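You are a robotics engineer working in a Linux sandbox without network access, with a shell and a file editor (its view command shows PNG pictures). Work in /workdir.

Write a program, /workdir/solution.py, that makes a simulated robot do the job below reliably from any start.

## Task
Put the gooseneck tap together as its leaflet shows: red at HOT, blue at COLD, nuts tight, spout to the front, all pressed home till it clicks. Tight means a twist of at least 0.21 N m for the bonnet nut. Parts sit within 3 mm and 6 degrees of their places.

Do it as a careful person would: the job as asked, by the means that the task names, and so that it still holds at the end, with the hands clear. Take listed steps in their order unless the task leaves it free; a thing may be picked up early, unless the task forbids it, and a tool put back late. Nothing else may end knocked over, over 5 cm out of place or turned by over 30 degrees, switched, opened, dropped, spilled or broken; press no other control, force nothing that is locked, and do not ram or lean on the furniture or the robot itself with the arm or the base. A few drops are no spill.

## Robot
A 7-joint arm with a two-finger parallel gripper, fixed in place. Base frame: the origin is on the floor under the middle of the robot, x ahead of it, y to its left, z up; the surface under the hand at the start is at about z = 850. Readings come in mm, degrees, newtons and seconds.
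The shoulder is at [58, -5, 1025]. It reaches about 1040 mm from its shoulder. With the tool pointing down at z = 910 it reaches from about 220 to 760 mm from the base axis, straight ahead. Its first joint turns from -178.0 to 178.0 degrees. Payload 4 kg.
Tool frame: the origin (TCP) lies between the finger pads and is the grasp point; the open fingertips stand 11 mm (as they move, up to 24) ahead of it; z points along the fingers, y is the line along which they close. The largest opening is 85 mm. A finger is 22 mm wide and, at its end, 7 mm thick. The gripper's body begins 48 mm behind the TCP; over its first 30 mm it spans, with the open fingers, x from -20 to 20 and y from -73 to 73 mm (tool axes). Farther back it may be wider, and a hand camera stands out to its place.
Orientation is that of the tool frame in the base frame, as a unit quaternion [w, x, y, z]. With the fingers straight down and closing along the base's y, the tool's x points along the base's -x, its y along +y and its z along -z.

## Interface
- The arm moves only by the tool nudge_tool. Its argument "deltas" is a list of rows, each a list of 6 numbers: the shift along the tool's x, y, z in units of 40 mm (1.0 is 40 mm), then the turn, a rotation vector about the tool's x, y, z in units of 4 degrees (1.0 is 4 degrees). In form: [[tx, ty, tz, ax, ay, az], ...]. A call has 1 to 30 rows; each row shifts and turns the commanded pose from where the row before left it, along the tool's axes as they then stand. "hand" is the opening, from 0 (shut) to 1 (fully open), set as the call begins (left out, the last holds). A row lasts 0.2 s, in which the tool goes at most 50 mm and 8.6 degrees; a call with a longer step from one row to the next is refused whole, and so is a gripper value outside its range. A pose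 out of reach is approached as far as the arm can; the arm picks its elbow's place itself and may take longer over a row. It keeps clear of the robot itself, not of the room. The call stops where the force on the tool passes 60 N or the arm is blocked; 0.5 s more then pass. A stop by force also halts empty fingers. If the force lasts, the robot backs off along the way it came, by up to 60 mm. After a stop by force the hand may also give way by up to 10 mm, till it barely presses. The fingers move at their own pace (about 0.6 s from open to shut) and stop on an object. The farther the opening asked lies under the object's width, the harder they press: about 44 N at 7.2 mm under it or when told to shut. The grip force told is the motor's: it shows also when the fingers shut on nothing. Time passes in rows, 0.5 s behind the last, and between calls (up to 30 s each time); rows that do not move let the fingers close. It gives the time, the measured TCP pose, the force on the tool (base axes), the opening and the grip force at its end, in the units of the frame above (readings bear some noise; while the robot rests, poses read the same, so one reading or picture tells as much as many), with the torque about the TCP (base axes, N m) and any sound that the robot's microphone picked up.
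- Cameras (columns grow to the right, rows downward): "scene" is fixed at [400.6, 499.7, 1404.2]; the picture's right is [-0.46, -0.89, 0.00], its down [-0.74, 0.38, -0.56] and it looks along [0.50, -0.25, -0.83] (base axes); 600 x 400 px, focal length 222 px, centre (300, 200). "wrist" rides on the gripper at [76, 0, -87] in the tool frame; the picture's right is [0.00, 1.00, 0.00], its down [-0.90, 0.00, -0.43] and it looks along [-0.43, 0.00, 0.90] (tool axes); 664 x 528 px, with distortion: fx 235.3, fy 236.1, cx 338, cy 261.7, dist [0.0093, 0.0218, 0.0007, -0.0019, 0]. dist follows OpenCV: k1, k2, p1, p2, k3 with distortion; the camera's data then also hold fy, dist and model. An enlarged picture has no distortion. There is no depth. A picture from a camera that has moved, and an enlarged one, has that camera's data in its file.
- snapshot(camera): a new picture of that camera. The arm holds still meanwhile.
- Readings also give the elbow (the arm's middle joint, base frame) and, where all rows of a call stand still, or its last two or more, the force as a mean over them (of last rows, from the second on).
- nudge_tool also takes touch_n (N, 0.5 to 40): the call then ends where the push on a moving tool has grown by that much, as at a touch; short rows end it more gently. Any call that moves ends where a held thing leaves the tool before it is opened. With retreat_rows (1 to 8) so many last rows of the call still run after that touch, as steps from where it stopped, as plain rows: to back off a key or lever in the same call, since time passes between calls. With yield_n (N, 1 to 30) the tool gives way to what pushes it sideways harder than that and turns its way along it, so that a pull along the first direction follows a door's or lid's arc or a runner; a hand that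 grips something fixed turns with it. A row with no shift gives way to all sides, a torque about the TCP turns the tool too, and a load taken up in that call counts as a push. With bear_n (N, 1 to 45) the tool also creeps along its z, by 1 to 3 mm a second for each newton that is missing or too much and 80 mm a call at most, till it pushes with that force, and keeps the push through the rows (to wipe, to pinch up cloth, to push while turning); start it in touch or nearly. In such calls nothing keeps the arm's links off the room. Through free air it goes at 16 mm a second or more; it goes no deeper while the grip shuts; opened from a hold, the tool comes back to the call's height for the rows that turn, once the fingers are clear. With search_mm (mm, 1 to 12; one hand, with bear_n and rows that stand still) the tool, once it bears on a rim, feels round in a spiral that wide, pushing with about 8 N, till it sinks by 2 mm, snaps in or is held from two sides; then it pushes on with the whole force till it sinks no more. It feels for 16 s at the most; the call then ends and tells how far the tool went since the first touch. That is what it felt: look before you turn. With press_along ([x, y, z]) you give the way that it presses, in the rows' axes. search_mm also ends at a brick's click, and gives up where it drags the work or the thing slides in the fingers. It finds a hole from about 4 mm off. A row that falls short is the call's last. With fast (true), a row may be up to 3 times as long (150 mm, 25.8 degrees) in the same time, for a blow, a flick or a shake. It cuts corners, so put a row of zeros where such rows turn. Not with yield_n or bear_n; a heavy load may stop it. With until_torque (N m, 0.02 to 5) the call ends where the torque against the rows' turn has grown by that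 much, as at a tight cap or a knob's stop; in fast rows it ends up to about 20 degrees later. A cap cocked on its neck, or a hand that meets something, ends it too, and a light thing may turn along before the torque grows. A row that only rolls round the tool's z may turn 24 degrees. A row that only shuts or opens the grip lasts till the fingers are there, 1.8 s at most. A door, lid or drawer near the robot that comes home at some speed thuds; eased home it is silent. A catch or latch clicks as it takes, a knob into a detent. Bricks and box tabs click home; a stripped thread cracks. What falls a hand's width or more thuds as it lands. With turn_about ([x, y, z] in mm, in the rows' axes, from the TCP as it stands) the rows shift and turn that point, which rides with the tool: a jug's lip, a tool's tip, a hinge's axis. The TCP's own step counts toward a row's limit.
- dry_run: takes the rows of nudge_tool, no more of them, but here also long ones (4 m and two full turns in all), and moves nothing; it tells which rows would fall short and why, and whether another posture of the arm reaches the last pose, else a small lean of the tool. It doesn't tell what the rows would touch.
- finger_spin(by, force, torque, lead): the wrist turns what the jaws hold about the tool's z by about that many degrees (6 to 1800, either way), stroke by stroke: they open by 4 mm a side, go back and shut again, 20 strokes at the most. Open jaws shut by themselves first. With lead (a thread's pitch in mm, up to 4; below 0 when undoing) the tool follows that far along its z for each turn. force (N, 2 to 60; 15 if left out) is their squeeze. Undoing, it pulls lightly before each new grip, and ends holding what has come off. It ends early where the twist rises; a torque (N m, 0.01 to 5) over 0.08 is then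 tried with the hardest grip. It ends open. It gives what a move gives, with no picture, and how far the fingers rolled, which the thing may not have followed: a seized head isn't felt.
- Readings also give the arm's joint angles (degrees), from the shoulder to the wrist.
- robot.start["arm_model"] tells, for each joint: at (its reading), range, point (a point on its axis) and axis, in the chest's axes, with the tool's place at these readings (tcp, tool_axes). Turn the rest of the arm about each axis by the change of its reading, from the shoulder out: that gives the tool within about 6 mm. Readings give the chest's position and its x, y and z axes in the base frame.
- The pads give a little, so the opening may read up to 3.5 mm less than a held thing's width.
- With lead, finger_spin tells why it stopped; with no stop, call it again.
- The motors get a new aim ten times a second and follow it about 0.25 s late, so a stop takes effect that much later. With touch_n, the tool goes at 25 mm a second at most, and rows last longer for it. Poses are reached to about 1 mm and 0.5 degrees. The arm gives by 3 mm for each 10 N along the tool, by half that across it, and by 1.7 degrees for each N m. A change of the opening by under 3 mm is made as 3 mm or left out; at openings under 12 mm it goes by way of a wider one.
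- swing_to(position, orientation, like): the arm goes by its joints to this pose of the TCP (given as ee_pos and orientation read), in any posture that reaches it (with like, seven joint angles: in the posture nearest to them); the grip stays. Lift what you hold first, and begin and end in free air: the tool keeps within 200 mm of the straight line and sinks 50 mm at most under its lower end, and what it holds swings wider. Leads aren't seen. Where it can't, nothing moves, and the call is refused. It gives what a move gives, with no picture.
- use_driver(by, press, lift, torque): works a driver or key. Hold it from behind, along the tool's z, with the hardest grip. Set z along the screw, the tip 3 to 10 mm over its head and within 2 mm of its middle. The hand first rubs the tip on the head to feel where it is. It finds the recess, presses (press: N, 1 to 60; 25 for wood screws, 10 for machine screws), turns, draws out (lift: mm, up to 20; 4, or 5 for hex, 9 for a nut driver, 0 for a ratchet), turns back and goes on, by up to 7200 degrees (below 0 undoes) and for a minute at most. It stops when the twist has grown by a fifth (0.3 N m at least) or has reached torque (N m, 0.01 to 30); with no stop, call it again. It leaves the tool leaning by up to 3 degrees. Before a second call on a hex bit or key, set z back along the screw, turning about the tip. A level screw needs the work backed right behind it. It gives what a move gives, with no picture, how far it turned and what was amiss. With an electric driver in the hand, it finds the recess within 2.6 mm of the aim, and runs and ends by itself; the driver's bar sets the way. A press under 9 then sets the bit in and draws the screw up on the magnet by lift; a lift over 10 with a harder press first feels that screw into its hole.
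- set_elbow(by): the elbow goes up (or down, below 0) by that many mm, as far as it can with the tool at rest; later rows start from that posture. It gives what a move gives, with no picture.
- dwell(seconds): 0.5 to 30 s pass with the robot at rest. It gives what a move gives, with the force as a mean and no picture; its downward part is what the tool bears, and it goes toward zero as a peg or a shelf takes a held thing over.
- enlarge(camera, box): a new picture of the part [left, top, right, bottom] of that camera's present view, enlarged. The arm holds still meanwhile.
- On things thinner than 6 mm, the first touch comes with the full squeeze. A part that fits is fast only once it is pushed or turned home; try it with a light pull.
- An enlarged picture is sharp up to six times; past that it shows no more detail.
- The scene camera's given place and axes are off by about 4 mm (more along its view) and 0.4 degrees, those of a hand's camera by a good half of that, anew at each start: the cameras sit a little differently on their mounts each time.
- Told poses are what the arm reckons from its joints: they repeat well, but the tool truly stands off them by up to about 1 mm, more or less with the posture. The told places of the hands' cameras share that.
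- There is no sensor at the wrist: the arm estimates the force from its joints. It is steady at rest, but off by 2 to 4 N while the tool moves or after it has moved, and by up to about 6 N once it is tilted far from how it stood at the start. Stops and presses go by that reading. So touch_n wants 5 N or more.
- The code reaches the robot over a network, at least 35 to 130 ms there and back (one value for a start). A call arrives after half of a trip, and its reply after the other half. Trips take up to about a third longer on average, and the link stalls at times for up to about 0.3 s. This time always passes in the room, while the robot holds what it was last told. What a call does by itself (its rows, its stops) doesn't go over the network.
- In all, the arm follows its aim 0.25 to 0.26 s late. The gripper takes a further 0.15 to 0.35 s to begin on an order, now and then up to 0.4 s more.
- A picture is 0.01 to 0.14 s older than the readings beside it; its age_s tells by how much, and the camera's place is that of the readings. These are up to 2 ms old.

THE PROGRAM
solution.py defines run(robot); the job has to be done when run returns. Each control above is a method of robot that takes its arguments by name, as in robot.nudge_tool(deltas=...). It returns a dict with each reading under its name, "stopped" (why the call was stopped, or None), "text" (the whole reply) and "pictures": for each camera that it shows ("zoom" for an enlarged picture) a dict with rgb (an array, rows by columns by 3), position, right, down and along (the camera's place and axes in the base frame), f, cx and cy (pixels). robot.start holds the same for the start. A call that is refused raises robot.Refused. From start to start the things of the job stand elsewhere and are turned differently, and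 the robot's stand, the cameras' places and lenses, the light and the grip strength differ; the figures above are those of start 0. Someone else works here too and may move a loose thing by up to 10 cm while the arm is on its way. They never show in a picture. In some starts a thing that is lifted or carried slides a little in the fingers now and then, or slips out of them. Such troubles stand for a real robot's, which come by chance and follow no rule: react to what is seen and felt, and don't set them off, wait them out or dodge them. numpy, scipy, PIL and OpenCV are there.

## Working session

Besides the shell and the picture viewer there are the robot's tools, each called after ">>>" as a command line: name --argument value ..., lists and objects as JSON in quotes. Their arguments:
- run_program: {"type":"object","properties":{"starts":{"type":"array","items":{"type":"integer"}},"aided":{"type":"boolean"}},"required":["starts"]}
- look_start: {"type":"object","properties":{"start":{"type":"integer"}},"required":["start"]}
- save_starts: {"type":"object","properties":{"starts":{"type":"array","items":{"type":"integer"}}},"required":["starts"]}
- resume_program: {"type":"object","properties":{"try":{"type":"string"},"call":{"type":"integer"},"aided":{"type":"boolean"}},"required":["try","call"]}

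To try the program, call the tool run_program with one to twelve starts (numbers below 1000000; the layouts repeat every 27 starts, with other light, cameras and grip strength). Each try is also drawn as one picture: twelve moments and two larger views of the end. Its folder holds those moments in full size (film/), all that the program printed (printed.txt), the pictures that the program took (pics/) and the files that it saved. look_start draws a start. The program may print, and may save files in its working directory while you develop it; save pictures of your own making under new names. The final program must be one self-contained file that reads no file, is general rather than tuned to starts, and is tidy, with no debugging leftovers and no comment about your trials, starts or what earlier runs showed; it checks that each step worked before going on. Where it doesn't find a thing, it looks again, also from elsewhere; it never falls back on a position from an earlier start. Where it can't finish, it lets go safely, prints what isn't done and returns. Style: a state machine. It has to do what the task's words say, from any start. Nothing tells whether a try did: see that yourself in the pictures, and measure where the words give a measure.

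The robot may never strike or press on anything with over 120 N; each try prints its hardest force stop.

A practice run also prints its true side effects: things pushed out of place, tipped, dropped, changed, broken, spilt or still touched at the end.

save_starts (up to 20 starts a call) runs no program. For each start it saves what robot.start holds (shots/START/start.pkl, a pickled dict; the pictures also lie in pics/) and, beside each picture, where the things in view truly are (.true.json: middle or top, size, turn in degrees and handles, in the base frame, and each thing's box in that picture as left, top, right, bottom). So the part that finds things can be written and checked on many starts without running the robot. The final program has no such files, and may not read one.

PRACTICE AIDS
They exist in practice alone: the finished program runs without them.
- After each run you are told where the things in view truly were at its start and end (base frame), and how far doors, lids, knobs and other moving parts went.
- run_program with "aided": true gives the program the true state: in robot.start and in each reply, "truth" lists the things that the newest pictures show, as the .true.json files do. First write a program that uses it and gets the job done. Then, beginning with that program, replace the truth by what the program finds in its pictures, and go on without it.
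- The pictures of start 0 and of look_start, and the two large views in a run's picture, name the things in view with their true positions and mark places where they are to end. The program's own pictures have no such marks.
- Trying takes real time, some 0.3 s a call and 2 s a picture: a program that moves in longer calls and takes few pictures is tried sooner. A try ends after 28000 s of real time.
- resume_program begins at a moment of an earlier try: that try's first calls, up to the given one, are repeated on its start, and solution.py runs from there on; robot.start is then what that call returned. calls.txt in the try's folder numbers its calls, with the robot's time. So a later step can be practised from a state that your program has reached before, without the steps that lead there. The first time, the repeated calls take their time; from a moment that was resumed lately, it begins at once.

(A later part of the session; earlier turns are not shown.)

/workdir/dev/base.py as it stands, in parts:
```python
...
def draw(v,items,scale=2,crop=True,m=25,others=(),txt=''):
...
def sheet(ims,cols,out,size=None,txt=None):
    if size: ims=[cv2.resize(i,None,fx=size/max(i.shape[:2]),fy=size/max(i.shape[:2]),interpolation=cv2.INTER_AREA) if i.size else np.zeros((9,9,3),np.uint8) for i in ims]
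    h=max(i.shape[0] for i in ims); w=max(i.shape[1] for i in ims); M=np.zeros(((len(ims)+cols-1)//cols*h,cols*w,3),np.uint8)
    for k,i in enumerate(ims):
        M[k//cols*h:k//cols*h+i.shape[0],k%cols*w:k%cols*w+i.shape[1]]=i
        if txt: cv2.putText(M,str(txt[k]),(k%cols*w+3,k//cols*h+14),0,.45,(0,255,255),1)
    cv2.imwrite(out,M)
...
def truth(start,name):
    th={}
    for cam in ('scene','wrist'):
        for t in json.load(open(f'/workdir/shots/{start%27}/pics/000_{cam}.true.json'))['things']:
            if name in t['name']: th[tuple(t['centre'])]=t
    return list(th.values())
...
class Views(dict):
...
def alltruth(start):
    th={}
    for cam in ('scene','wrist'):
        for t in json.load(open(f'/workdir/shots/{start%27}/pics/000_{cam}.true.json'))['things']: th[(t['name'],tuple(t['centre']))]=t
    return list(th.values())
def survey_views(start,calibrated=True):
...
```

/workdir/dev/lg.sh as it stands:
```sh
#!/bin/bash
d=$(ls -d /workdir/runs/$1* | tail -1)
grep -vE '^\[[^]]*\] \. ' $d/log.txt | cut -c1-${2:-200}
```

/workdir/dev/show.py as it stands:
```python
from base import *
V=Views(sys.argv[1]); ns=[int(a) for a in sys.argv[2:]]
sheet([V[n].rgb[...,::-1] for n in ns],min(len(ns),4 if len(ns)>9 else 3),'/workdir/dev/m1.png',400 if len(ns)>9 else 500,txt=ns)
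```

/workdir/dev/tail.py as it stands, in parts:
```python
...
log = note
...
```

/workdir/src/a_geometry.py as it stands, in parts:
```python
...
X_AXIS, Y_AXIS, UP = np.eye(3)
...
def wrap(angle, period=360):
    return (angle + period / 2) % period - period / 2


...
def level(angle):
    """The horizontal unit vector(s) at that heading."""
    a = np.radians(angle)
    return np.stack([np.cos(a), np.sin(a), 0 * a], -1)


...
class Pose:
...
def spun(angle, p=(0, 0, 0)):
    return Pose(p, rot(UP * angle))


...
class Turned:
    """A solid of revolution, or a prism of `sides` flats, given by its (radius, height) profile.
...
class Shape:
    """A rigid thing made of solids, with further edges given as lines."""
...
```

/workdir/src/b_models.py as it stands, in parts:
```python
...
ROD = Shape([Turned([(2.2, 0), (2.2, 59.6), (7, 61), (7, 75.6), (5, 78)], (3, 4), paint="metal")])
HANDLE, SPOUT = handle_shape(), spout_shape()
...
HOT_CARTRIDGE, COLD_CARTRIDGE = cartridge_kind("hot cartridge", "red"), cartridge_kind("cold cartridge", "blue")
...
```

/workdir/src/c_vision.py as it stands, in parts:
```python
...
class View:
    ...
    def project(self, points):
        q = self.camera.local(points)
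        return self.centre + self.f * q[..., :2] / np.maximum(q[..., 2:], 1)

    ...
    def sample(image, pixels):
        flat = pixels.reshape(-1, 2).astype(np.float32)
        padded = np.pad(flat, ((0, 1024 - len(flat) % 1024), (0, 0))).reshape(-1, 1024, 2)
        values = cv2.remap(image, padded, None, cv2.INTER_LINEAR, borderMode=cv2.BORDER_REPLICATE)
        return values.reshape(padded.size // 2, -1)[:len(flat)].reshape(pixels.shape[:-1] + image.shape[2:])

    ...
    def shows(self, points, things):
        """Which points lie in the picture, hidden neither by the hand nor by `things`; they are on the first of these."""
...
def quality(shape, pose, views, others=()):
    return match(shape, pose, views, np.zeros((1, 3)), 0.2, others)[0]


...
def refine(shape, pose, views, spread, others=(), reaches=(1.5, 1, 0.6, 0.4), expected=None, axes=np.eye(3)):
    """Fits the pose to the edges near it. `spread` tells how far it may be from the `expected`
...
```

```bash
cd /workdir; dev/lg.sh 014_start22 190 | tail -n +151; cd dev; python3 show.py 014_start22 34 36 75 77 194 196
```

```text
[336 1106s] hover 0.67 [0.01 -0.04 0.]
[341 1114s] == INSERT pull rod
[343 1120s] body 0.69 0.65 [0. 0. 0.] [-0.1 0.04 -0.] 0.15
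[344 1121s] in hand [0.73 0.74] [(([-0.02, 0.11, -0.05]), ([-0.14, 0.06, 0.])), (([0.5, 0.14, -0.75]), ([-0.22, -0.03, 0.01]))]
[347 1128s] touch at gap 0.2 [0.08 -0.66 0.21]
[349 1133s] pressed to gap 0.0 [0.67 -1.22 0.] 0
[352 1138s] == CHECK pull rod
[356 1144s] confirm tap body 0.65 [503.9 99.8 901.9] 80.6 0.0 | truth off [-0.1 -0.2 16.9] yaw 81.0 tilt 0
[356 1144s] check 0.29 [0.5 -0.42 1.36] 0.5 0.0 False False
[356 1144s] == NEXT pull rod
[356 1144s] #### step 7 after call 356
[356 1144s] == LOCATE spout
[360 1149s] confirm spout 0.77 [578. -194. 923.3] -0.0 1.8 | truth off [-0. 0. -0.7] yaw 0.0 tilt 2
[360 1149s] == PICK spout
[362 1153s] plan 6 [0. 0. 102.47] 90 0 27.9 None
[364 1155s] hover 0.83 [-0.03 -0.1 -0.]
[369 1166s] == INSERT spout
[371 1172s] body 0.54 0.49 [0. 0. 0.] [0.02 -0.11 -0.] -0.12
[372 1173s] in hand [0.48 0.64] [(([0.01, -0.01, -0.09]), ([-0.16, 0.09, 0.44])), (([-2.16, -0.01, 0.88]), ([-0.14, -0.05, 0.39]))]
[375 1179s] touch at gap 19.0 [0.43 1.11 19.05]
[377 1187s] touch at gap 0.4 [0.87 0.35 0.45]
[379 1193s] pressed to gap -12.3 [0.98 -1.43 -12.26] 1
[382 1198s] == CHECK spout
[386 1204s] confirm tap body 0.56 [504.2 99.7 909.9] 80.5 0.0 | truth off [0.2 -0.3 24.9] yaw 81.0 tilt 0
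[386 1205s] check 0.69 [-0. 0.17 -0.] 0.2 0.5 True False
[386 1205s] == NEXT spout
[386 1205s] #### step 8 after call 386
[386 1205s] == LOCATE cross handle
[390 1215s] confirm cross handle 0.48 [397.2 -206.8 866.5] 14.2 0.0 | truth off [0.2 0.2 -0.5] yaw 13.0 tilt 0
[390 1215s] == PICK cross handle
[393 1221s] plan 11 [0. 0. 26.3] -225 0 47.8 None
[395 1224s] hover 0.44 [-0.15 -0.18 -0.]
[398 1229s] == INSERT cross handle
[400 1238s] body 0.53 0.52 [0. 0. 0.] [0.02 0.02 0.] 0.17
[401 1239s] in hand [0.5 0.61] [(([-0.22, -0.07, -0.09]), ([-0.18, 0.44, -0.61])), (([-3.09, 0.07, 2.66]), ([-0.89, -0.03, 0.48]))]
[404 1244s] touch at gap 10.6 [-0.16 0.06 10.63]
[406 1260s] touch at gap -2.1 [2.13 -2.22 -2.15]
[407 1263s] pressed to gap -3.3 [2.29 -2.45 -3.33] 1
[410 1268s] == CHECK cross handle
[416 1287s] confirm tap body 0.54 [520.1 97.2 939.9] 80.4 0.0 | truth off [16.1 -2.8 54.9] yaw 81.0 tilt 0
[416 1288s] check 0.43 [-0.31 0.12 -0.18] 1.0 1.5 True False
[416 1288s] == NEXT cross handle
[416 1288s] #### step 9 after call 416
[416 1288s] == LOCATE cross handle
[421 1301s] confirm cross handle 0.47 [448.3 -311. 867.5] 10.7 180.0 | truth off [0.3 0. 0.5] yaw 13.0 tilt 0
[421 1301s] == PICK cross handle
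[421 1301s] Traceback (most recent call last): File "solution.py", line 1725, in run job.run() ~~~~~~~^^ File "solution.py", line 1288, in run state = getattr(self, state.name.lower())() Fil
```

View /workdir/dev/m1.png

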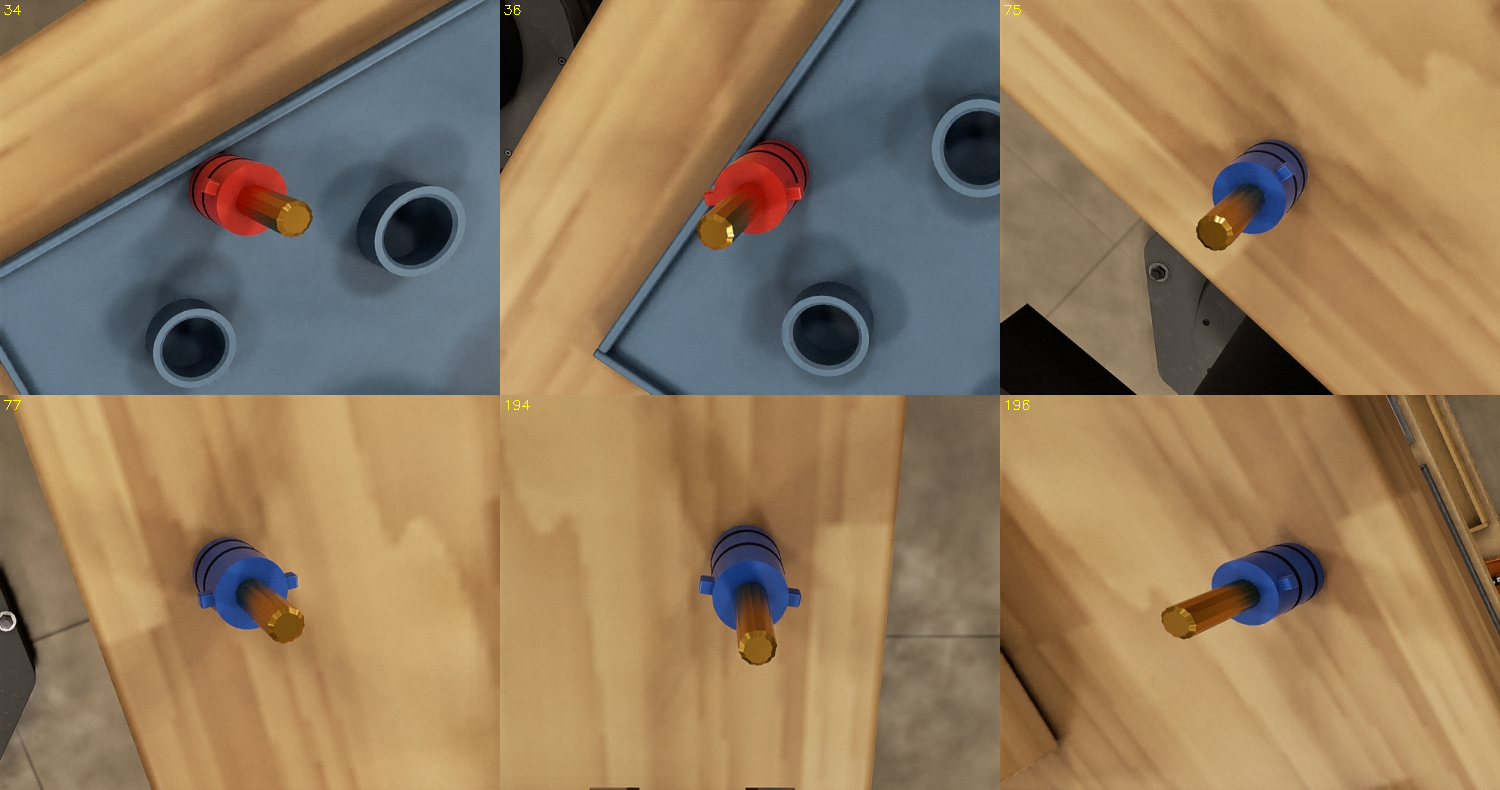

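```bash
cd /workdir/dev; cat > col.py <<'E'
from base import *
def stats(v,shape,pose):
    surface=pose@np.vstack([s.surface(3) for s in shape.solids if s.paint==shape.paint])
    pts=surface[v.shows(surface,[(shape,pose)])]
    if len(pts)<5: return None
    L=np.log(cv2.GaussianBlur(v.rgb.astype(np.float32),(0,0),1.)+8)
    c=v.sample(L,v.project(pts))
    return c
for run,ns,p,yaw in (('014_start22',(75,77,194,196),(365,176,850),81),):
    V=Views(run)
    for n in ns:
        c=stats(V[n],COLD_CARTRIDGE.shape,spun(yaw,p))
        print(n,len(c),'b-g',np.percentile(c[:,2]-c[:,1],(10,30,50,70,90)),'b-r',np.percentile(c[:,2]-c[:,0],(10,30,50,70,90)))
V=Views('014_start22'); L=np.log(V[34].rgb[400:420,300:330].astype(float)+8).mean((0,1)); print('tray',L[2]-L[1],L[2]-L[0])
for st in (2,6,9,10,14,18,20,23,26):
    vs,b=survey_views(st)
    t=truth(st,'cold cartridge')[0]; pose=spun(t['yaw'],np.array(t['centre'])-UP*31)
    c=np.vstack([x for x in [stats(v,COLD_CARTRIDGE.shape,pose) for v in vs] if x is not None])
    # tray colour: most common bluish
    A=np.vstack([np.log(cv2.GaussianBlur(v.rgb.astype(np.float32),(0,0),1.)+8).reshape(-1,3)[::7] for v in vs]); A=A[(A[:,2]-A[:,0]>0.1)&(A[:,1]>3.5)]
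    print(st,'b-g',np.percentile(c[:,2]-c[:,1],(10,30,50,70,90)),'b-r',np.percentile(c[:,2]-c[:,0],(10,30,50,70,90)),'| tray b-g',np.percentile(A[:,2]-A[:,1],(50,90,99)),'b-r',np.percentile(A[:,2]-A[:,0],(50,90,99)))
V=Views('014_start0'); vs=[V[n] for n in sorted(V.info)[:8]]
t=truth(0,'cold cartridge')[0]; pose=spun(t['yaw'],np.array(t['centre'])-UP*31)
c=np.vstack([x for x in [stats(v,COLD_CARTRIDGE.shape,pose) for v in [V[n] for n in (60,62,64,66,68,70,72,74)]] if x is not None])
A=np.vstack([np.log(cv2.GaussianBlur(v.rgb.astype(np.float32),(0,0),1.)+8).reshape(-1,3)[::7] for v in vs]); A=A[(A[:,2]-A[:,0]>0.1)&(A[:,1]>3.5)]
print(0,'b-g',np.percentile(c[:,2]-c[:,1],(10,30,50,70,90)),'b-r',np.percentile(c[:,2]-c[:,0],(10,30,50,70,90)),'| tray b-g',np.percentile(A[:,2]-A[:,1],(50,90,99)),'b-r',np.percentile(A[:,2]-A[:,0],(50,90,99)))
E
python3 col.py
```

```text
75 106 b-g [-0.25  0.14  0.27  0.34  0.48] b-r [-0.52 -0.01  0.19  0.31  0.62]
77 104 b-g [-0.15  0.17  0.3   0.36  0.42] b-r [-0.38  0.03  0.24  0.35  0.48]
194 109 b-g [-0.2   0.18  0.3   0.39  0.5 ] b-r [-0.47  0.04  0.23  0.42  0.75]
196 108 b-g [-0.13  0.23  0.37  0.5   0.58] b-r [-0.37  0.13  0.34  0.64  0.85]
tray 0.11245467390500963 0.26344898905182923
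2 b-g [-0.2  -0.08  0.1   0.27  0.51] b-r [-0.47 -0.32 -0.08  0.18  0.66] | tray b-g [0.08 0.09 0.13] b-r [0.25 0.28 0.35]
6 b-g [-0.16 -0.04  0.11  0.31  0.55] b-r [-0.41 -0.27 -0.06  0.27  0.78] | tray b-g [0.11 0.12 0.17] b-r [0.29 0.32 0.43]
9 b-g [-0.15  0.02  0.22  0.4   0.54] b-r [-0.41 -0.18  0.08  0.35  0.68] | tray b-g [0.15 0.16 0.22] b-r [0.33 0.35 0.51]
10 b-g [0.2  0.32 0.43 0.5  0.6 ] b-r [0.42 0.63 0.79 0.94 1.19] | tray b-g [0.09 0.1  0.17] b-r [0.28 0.31 0.46]
14 b-g [-0.15  0.11  0.33  0.47  0.61] b-r [-0.37 -0.03  0.32  0.6   0.98] | tray b-g [0.14 0.15 0.22] b-r [0.36 0.38 0.53]
18 b-g [-0.16  0.01  0.12  0.32  0.5 ] b-r [-0.38 -0.15  0.02  0.33  0.72] | tray b-g [0.11 0.12 0.16] b-r [0.35 0.37 0.48]
20 b-g [-0.21 -0.06  0.15  0.39  0.58] b-r [-0.5  -0.29 -0.02  0.42  0.86] | tray b-g [0.11 0.13 0.17] b-r [0.29 0.31 0.39]
23 b-g [0.33 0.41 0.52 0.6  0.67] b-r [0.58 0.7  0.89 1.11 1.32] | tray b-g [0.14 0.15 0.19] b-r [0.33 0.35 0.43]
26 b-g [-0.17  0.    0.15  0.32  0.53] b-r [-0.37 -0.15  0.05  0.32  0.74] | tray b-g [0.16 0.17 0.24] b-r [0.39 0.42 0.59]
0 b-g [-0.18 -0.05  0.08  0.26  0.49] b-r [-0.39 -0.27 -0.09  0.16  0.63] | tray b-g [0.12 0.14 0.19] b-r [0.27 0.3  0.38]
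```

```bash
cd /workdir/dev; cat > h1.py <<'E'
from base import *
V=Views('014_start22'); print([n for n in V.info if n>385])
ims=[]
P1=spun(13,(397,-207,855)); P2=spun(13,(448,-311,855))
for n,P in ((388,P1),(390,P1),(395,P1),(418,P2),(421,P2)):
    if n in V.info:
        P=refine(HANDLE,P,[V[n]],(1,1,.1,.1,.1,3))
        ims.append(draw(V[n],[(HANDLE,P)],3,m=40))
ims.append(V[401].rgb[...,::-1])
sheet(ims,3,'m1.png',620)
E
python3 h1.py
```

```text
[386, 388, 390, 395, 400, 401, 413, 416, 418, 421]
```

View /workdir/dev/m1.png

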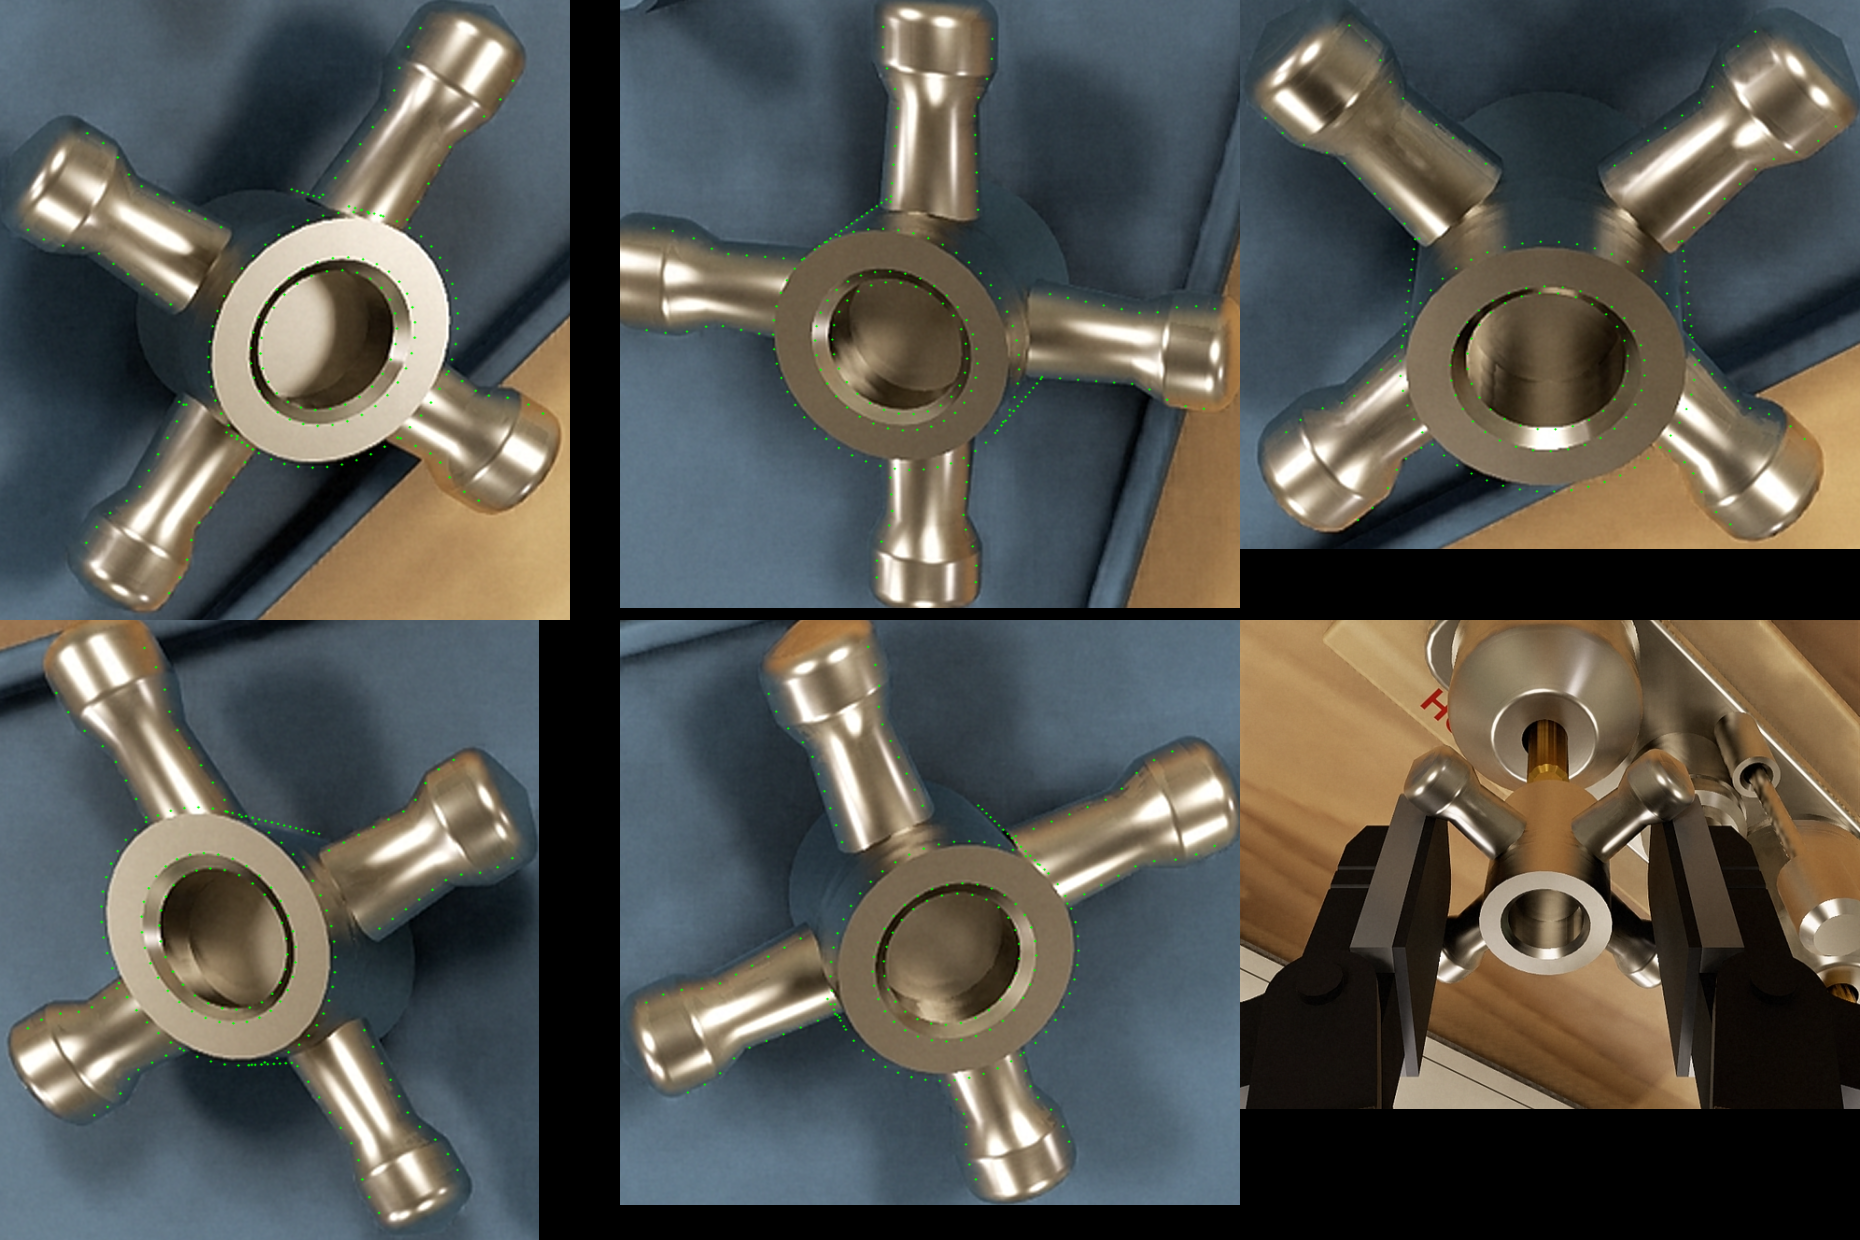

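```bash
cd /workdir/dev; python3 - <<'E'
from base import *
for t in alltruth(22): print(t['name'],t['centre'],t.get('size'),t['yaw'],t['tilt'])
E
cat > tune.py <<'E'
from base import *
def tune(make,x,groups,steps=(0.4,0.2,0.1),spread=(1,1,.3,.05,.05,3),names=None):
    """groups: list of (pose, views)"""
    x=np.array(x,float)
    def poses(sh): return [refine(sh,p,vs,spread,(),(1,.6,.4),expected=p) for p,vs in groups]
    def Q(sh,ps): return np.mean([quality(sh,p,[v]) for p,(_,vs) in zip(ps,groups) for v in vs])
    for s in steps:
        for rep in range(2):
            ps=poses(make(x)); best=Q(make(x),ps)
            for i in range(len(x)):
                for d in (s,-s):
                    while True:
                        y=x.copy(); y[i]+=d; q=Q(make(y),ps)
                        if q>best+1e-4: x,best=y,q
                        else: break
        print(s,round(best,3),x)
    for p,(p0,_) in zip(ps,groups): print('   ',p.p-p0.p,round(wrap(p.yaw-p0.yaw),1))
    return x,ps
E
cat > h2.py <<'E'
from tune import *
V=Views('014_start22')
def make(x):
    R,H,r1,r2,hz,a0,a1,l1,a2,l2,l3,a3,l4=x
    arm=[(a0,9),(a1,l1),(a2,l2),(a2,l3),(a3,l4)]
    hub=Turned([(R,0),(R,H),(r1,H),(r2,H-1),(r2,18)],(1,2,3),paint='metal')
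    return Shape([hub]+[Turned(arm,(2,),at=(0,0,hz),axis=level(a),paint='metal') for a in (0.,90.,180.,270.)])
G=[(spun(13,(397,-207,855)),[V[388],V[390],V[395]]),(spun(13,(448,-311,855)),[V[418],V[421]])]
x,ps=tune(make,[9.5,24,6.3,5.3,12.8,3.6,3,18.3,4.3,21.5,24.7,3.3,27.6],G)
sh=make(x)
sheet([draw(v,[(sh,p)],3,m=40) for p,(_,vs) in zip(ps,G) for v in vs],3,'m1.png',620)
E
python3 h2.py
```

```text
tap body [504.0, 100.0, 885.0] [190.0, 90.0, 70.0] 81.0 0
hot cartridge [387.0, 342.0, 886.0] [18.0, 24.0, 62.0] 134.0 0
bell cover [518.0, 378.0, 877.0] [46.0, 46.0, 45.0] 159.0 0
cold cartridge [365.0, 176.0, 881.0] [18.0, 24.0, 62.0] 81.0 0
bell cover [408.0, 493.0, 877.0] [46.0, 46.0, 45.0] -100.0 0
drain pull rod [461.0, 460.0, 894.0] [14.0, 14.0, 78.0] -90.0 2
bonnet nut [500.0, 315.0, 862.0] [30.0, 35.0, 14.0] -90.0 0
cross handle [448.0, -311.0, 867.0] [56.0, 56.0, 24.0] 13.0 0
hot button [523.0, -254.0, 862.0] [18.0, 18.0, 15.0] 56.0 0
bonnet nut [509.0, 437.0, 862.0] [30.0, 35.0, 14.0] 91.0 0
cross handle [397.0, -207.0, 867.0] [56.0, 56.0, 24.0] 13.0 0
cold button [619.0, -60.0, 859.0] [18.0, 18.0, 15.0] -3.0 90
gooseneck spout [578.0, -194.0, 924.0] [26.0, 90.0, 140.0] 0.0 2
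tap trim tray [500.0, -210.0, 863.0] [260.0, 250.0, 26.0] -90.0 0
gooseneck tap leaflet [765.0, 90.0, 983.0] [420.0, 193.0, 265.0] -90.0 0
0.4 0.616 [ 9.5 24.   6.7  5.3 13.6  3.6  3.  18.3  3.1 21.1 25.1  3.3 27.6]
0.2 0.647 [ 9.5 24.   6.5  5.5 13.4  3.8  3.  18.3  2.9 21.1 24.7  3.3 27.6]
0.1 0.659 [ 9.4 23.9  6.5  5.5 13.4  3.8  2.8 18.3  3.  21.1 24.7  3.3 27.6]
    [ 0.23  0.01 -0.03] -0.3
    [ 0.19 -0.24  0.16] -0.3
```

View /workdir/dev/m1.png

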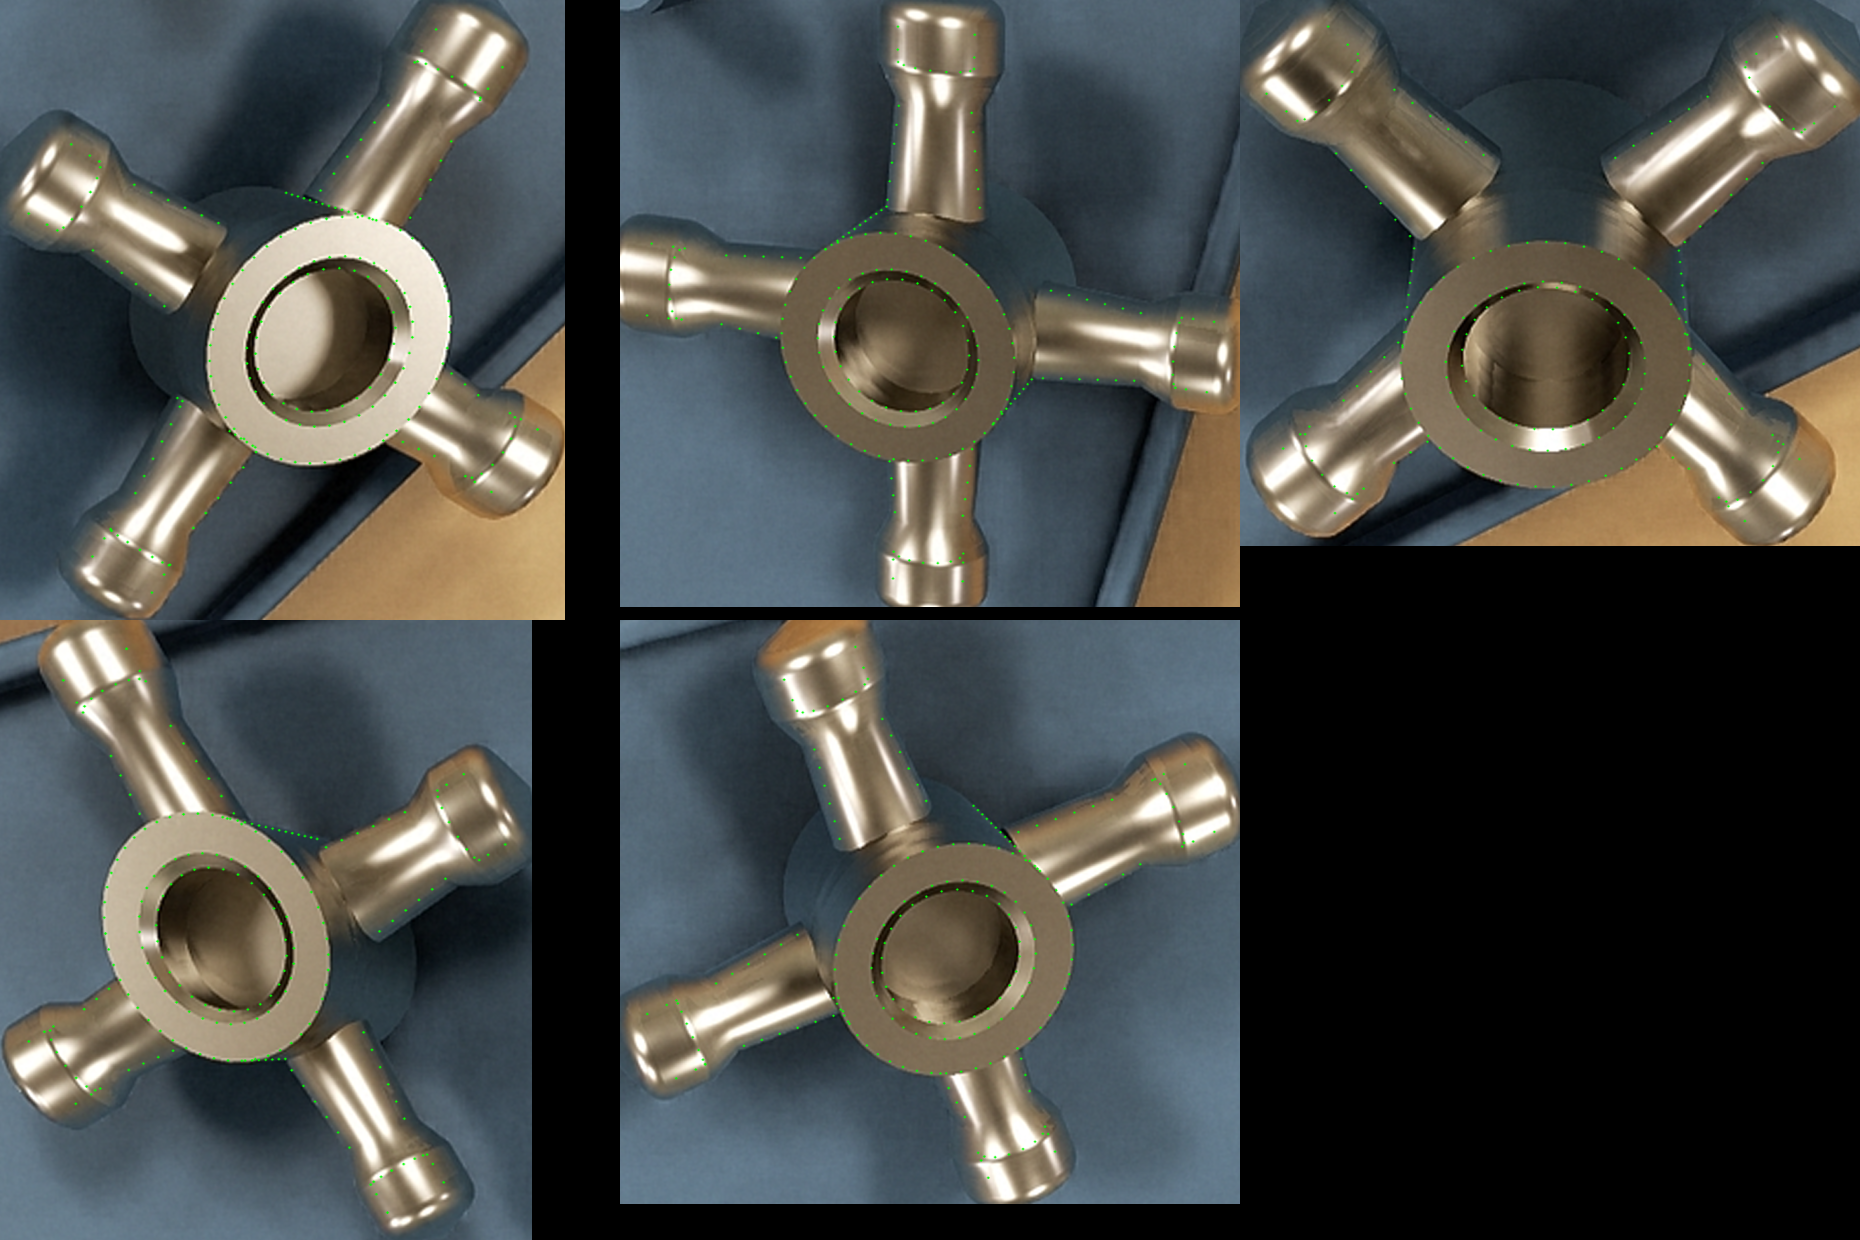

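```bash
cd /workdir/dev; cat > h3.py <<'E'
from tune import *
V=Views('014_start22'); print(sorted(n for n in V.info if n>215))
def handle(x):
    hz,l2,l3=x
    arm=[(3.8,9),(3.4,18.3),(4.5,l2),(4.5,l3),(3.3,27.6)]
    hub=Turned([(9.5,0),(9.5,24),(6.5,24),(5.4,23),(5.4,18)],(1,2,3),paint='metal')
    return Shape([hub]+[Turned(arm,(2,),at=(0,0,hz),axis=level(a),paint='metal') for a in (0.,90.,180.,270.)])
G=[(spun(13,(397,-207,855)),[V[388],V[390],V[395]]),(spun(13,(448,-311,855)),[V[418],V[421]])]
ims=[]
def go(make,x,G,**k):
    x,ps=tune(make,x,G,**k); sh=make(x); ims.append(draw(G[0][1][-1],[(sh,ps[0])],3,m=40)); ims.append(draw(G[-1][1][0],[(sh,ps[-1])],3,m=40))
print('handle'); go(handle,[12.5,21.2,24.7],G,steps=(.2,))
def cart(x):
    R,H,r,h,r2,l0,l1,lz,lw=x
    lugs=[Turned([(lw,l0),(lw,l1)],(1,),at=(0,0,lz),axis=s*Y_AXIS,sides=4) for s in (-1,1)]
    return Shape([Turned([(8,0),(R,1),(R,H)],(2,)),Turned([(r,30),(r,h),(r2,62)],(1,2))]+lugs)
print('cart'); go(cart,[9,30,3.9,60.8,2.9,8.5,12,27,2],[(spun(134,(387,342,855)),[V[34],V[36],V[40]]),(spun(81,(365,176,850)),[V[75],V[77],V[194],V[196],V[200]])],steps=(.2,.1),spread=(1,1,.1,.05,.05,3))
def nut(x):
    F,h,R,H,r=x
    return Shape([Turned([(F,0),(F,h)],(0,1),sides=6),Turned([(R,h),(R,H),(r,H),(r,10.6)],(1,2))])
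N=lambda *n:[V[min(k for k in V.info if k>=m)] for m in n]
print('nut'); go(nut,[15,10.5,14.5,14,4.8],[(spun(30,(500,315,855)),N(219,222,227)),(spun(31,(509,437,855)),N(248,250,254))],steps=(.2,.1),spread=(1,1,.1,.05,.05,3))
def bell(x):
    R,h,r,H,b=x
    return Shape([Turned([(23,0),(R,3),(R,h),(r,H),(b,H),(b,40)],(2,3,4))])
print('bell'); go(bell,[21.8,32,10.5,45,4.7],[(spun(0,(408,493,855)),N(277,279,283)),(spun(0,(518,378,855)),N(303,305,309))],steps=(.2,.1),spread=(1,1,.1,.05,.05,3))
sheet(ims,4,'m1.png',470)
E
python3 h3.py
```

```text
[216, 218, 220, 223, 228, 233, 234, 245, 247, 249, 251, 255, 260, 261, 274, 276, 278, 280, 284, 289, 290, 300, 302, 304, 306, 310, 315, 316, 326, 328, 330, 332, 336, 343, 344, 354, 356, 358, 360, 364, 371, 372, 384, 386, 388, 390, 395, 400, 401, 413, 416, 418, 421]
handle
0.2 0.617 [12.7 21.  24.7]
    [ 0.21  0.04 -0.11] -0.4
    [ 0.24 -0.23  0.12] -0.2
cart
0.2 0.755 [ 9.  30.8  3.9 60.8  2.9  8.9 12.2 27.   1.6]
0.1 0.761 [ 9.  30.9  4.  60.9  2.9  8.8 12.2 27.1  1.7]
    [-0.3  0.   0. ] 0.3
    [ 0.27 -0.07  0.09] 0.3
nut
0.2 0.828 [15.  10.7 14.9 14.4  5. ]
0.1 0.827 [15.  10.7 14.9 14.4  5. ]
    [-0.16  0.08  0.09] 0.0
    [-0.15  0.08  0.06] -0.2
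bell
0.2 0.667 [21.6 32.4 10.9 45.   4.9]
0.1 0.679 [21.5 32.5 11.  44.9  4.8]
    [-0.31  0.16 -0.02] 0.0
    [-0.34 -0.03 -0.04] 0.0
```

View /workdir/dev/m1.png

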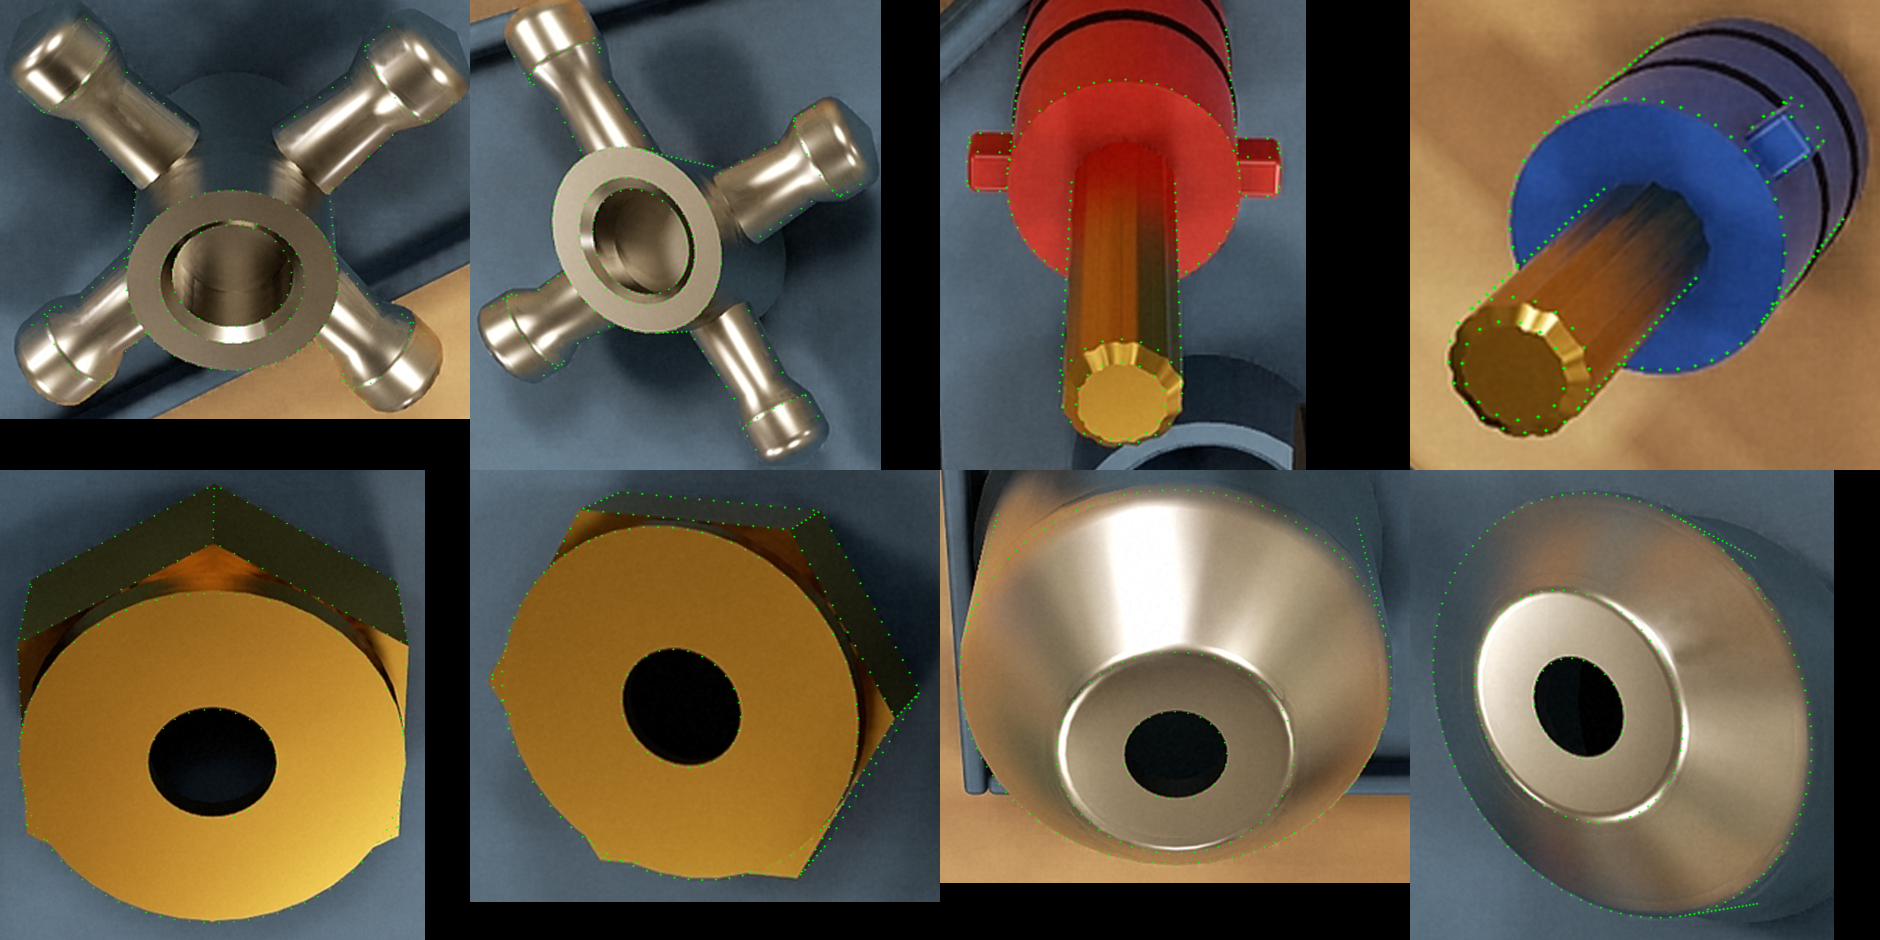

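```bash
cd /workdir; grep -E '^\[(23[7-9]|24[0-2]|26[4-9]|27[01]) ' runs/014_start22/log.txt | cut -c1-330; cd dev; cat > r1.py <<'E'
from tune import *
V=Views('014_start22')
body=spun(80.5,(503.9,99.8,849.9)); seat=body@Pose((0,20.5,42))
def rod(x):
    a,b,R,c,r,d=x
    return Shape([Turned([(2.2,0),(2.2,a),(R,b),(R,c),(r,d)],(3,4))])
t=Pose((461,460,855)); t=refine(ROD,t,[V[330],V[332],V[336]],(3,3,.1,3,3,1),(),(2,1.5,1,.6))
x,ps=tune(rod,[59.6,61,7,75.6,5,78],[(t,[V[330],V[332],V[336]]),(seat,[V[354],V[356],V[386]])],spread=(1,1,.1,1.5,1.5,1))
sh=rod(x)
sheet([draw(V[n],[(sh,p)],4,m=60) for n,p in ((330,ps[0]),(336,ps[0]),(354,ps[1]),(356,ps[1]),(386,ps[1]))]+[V[354].rgb[...,::-1]],3,'m1.png',500)
E
python3 r1.py
```

```text
[237 674s] . nudge_ {deltas: 20, touch_n: 6} p=[496.1 49.7 938.6] yaw=-70 tilt=1.6 F=[-3.6 1.4 0.8] M=[0.04 -0.33 -0.12] w=30.0/45.3 q=[11 24 8 96 -5 61 108] stopped in row 18: the force on the tool changed by as much 
[237 674s] touch at gap 5.9 [0.62 -0.08 5.86]
[237 674s] == SCREW bonnet nut
[238 760s] . finger {by: 1440, force: 15, torque: 0.3, lead: 1.6} p=[496. 49.4 934.4] yaw=-20 tilt=1.8 F=[0.6 -0.7 -1.2] M=[0.12 0.18 -0.11] w=45.1/0.0 q=[43 34 59 98 -32 68 -176] ['fingers rolled: 1030.0', 'strokes: 6']
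[239 789s] . finger {by: 1440, force: 15, torque: 0.3, lead: 1.6} p=[495.5 49.3 934.5] yaw=-201 tilt=2.2 F=[-0.1 -0.7 -0.1] M=[0.18 0.08 -0.09] w=45.1/0.0 q=[13 25 12 97 -8 60 -20] the twist at the wrist rose to the torque asked for ['fingers rolled: 41.0', 'strokes: 2']
[239 789s] spun to gap 1.8 [0.53 -0.1 1.76]
[240 791s] . nudge_ {deltas: 2, hand: 0.0} p=[495.5 49.4 934.5] yaw=-201 tilt=2.2 F=[-0.1 -0.2 1.3] M=[0.16 0.36 0.03] w=30.0/45.4 q=[13 25 12 97 -8 60 -20] 
[241 793s] . nudge_ {deltas: 1} p=[495.3 49.4 934.4] yaw=-203 tilt=2.0 F=[0.4 -0.3 0.2] M=[0.02 0. 0.51] w=30.0/45.7 q=[14 25 12 97 -8 60 -21] 
[241 793s] tight True 0.51 0.03
[242 795s] . nudge_ {deltas: 2, hand: 0.51} p=[495.4 49.2 934.4] yaw=-204 tilt=2.4 F=[-1. -0.1 0.1] M=[0.06 -0.08 0.] w=43.2/0.0 q=[13 25 12 97 -8 60 -22] 
[264 835s] . nudge_ {deltas: 20, touch_n: 6} p=[512.7 150.3 942.8] yaw=-249 tilt=0.6 F=[-0.2 -0.4 -0.2] M=[0.2 0.1 -0.06] w=30.0/45.5 q=[28 28 15 90 -7 63 -82] stopped in row 18: the force on the tool changed by as much 
[264 835s] touch at gap 5.4 [0.07 0.05 5.37]
[264 835s] == SCREW bonnet nut
[265 919s] . finger {by: 1440, force: 15, torque: 0.3, lead: 1.6} p=[512.7 150.3 938.9] yaw=-9 tilt=0.3 F=[-0.5 -0.9 0.1] M=[0.24 -0.03 -0.13] w=45.1/0.0 q=[55 40 64 91 -37 73 -175] ['fingers rolled: 840.0', 'strokes: 6']
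[266 977s] . finger {by: 1440, force: 15, torque: 0.3, lead: 1.6} p=[512.7 150.3 936.8] yaw=-199 tilt=0.7 F=[-0.1 -0.8 -0.7] M=[0.21 0.06 -0.21] w=45.1/0.0 q=[28 29 15 90 -8 63 -30] the twist at the wrist rose to the torque asked for ['fingers rolled: 361.0', 'strokes: 5']
[266 977s] spun to gap -0.6 [-0.25 0.37 -0.63]
[267 979s] . nudge_ {deltas: 2, hand: 0.0} p=[512.7 150.3 936.8] yaw=-199 tilt=0.7 F=[-0.1 -0.8 -0.7] M=[0.32 0.1 -0.19] w=30.0/45.6 q=[28 29 15 90 -8 63 -30] 
[268 981s] . nudge_ {deltas: 1} p=[512.6 150.4 936.8] yaw=-200 tilt=0.7 F=[-0.5 -1.1 -1.] M=[0.22 -0.08 0.4] w=30.0/46.2 q=[28 29 15 90 -8 63 -32] 
[269 982s] . nudge_ {deltas: 1} p=[512.6 150.4 936.8] yaw=-203 tilt=0.6 F=[-0.2 -1.2 -0.8] M=[0.37 -0.04 0.37] w=30.0/45.9 q=[29 29 16 90 -8 63 -34] 
[270 984s] . nudge_ {deltas: 1} p=[512.5 150.3 936.8] yaw=-206 tilt=0.6 F=[0.6 -1.3 -1.3] M=[0.1 0.15 0.59] w=30.0/45.7 q=[29 29 17 90 -9 63 -37] 
[270 984s] tight True 0.59 -0.19
[271 986s] . nudge_ {deltas: 2, hand: 0.51} p=[512.5 150.4 936.8] yaw=-207 tilt=0.6 F=[-0.2 -0.6 -1.2] M=[0.2 -0.01 -0.1] w=43.2/0.1 q=[29 29 17 90 -9 63 -38] 
0.4 0.368 [59.6 59.   7.  75.6  5.  77.6]
0.2 0.368 [59.8 59.   7.  75.6  5.  77.6]
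0.1 0.367 [59.6 59.   7.  75.7  4.9 77.7]
    [0.02 0.01 0.05] -0.0
    [-0.27  0.14 -0.  ] 0.0
```

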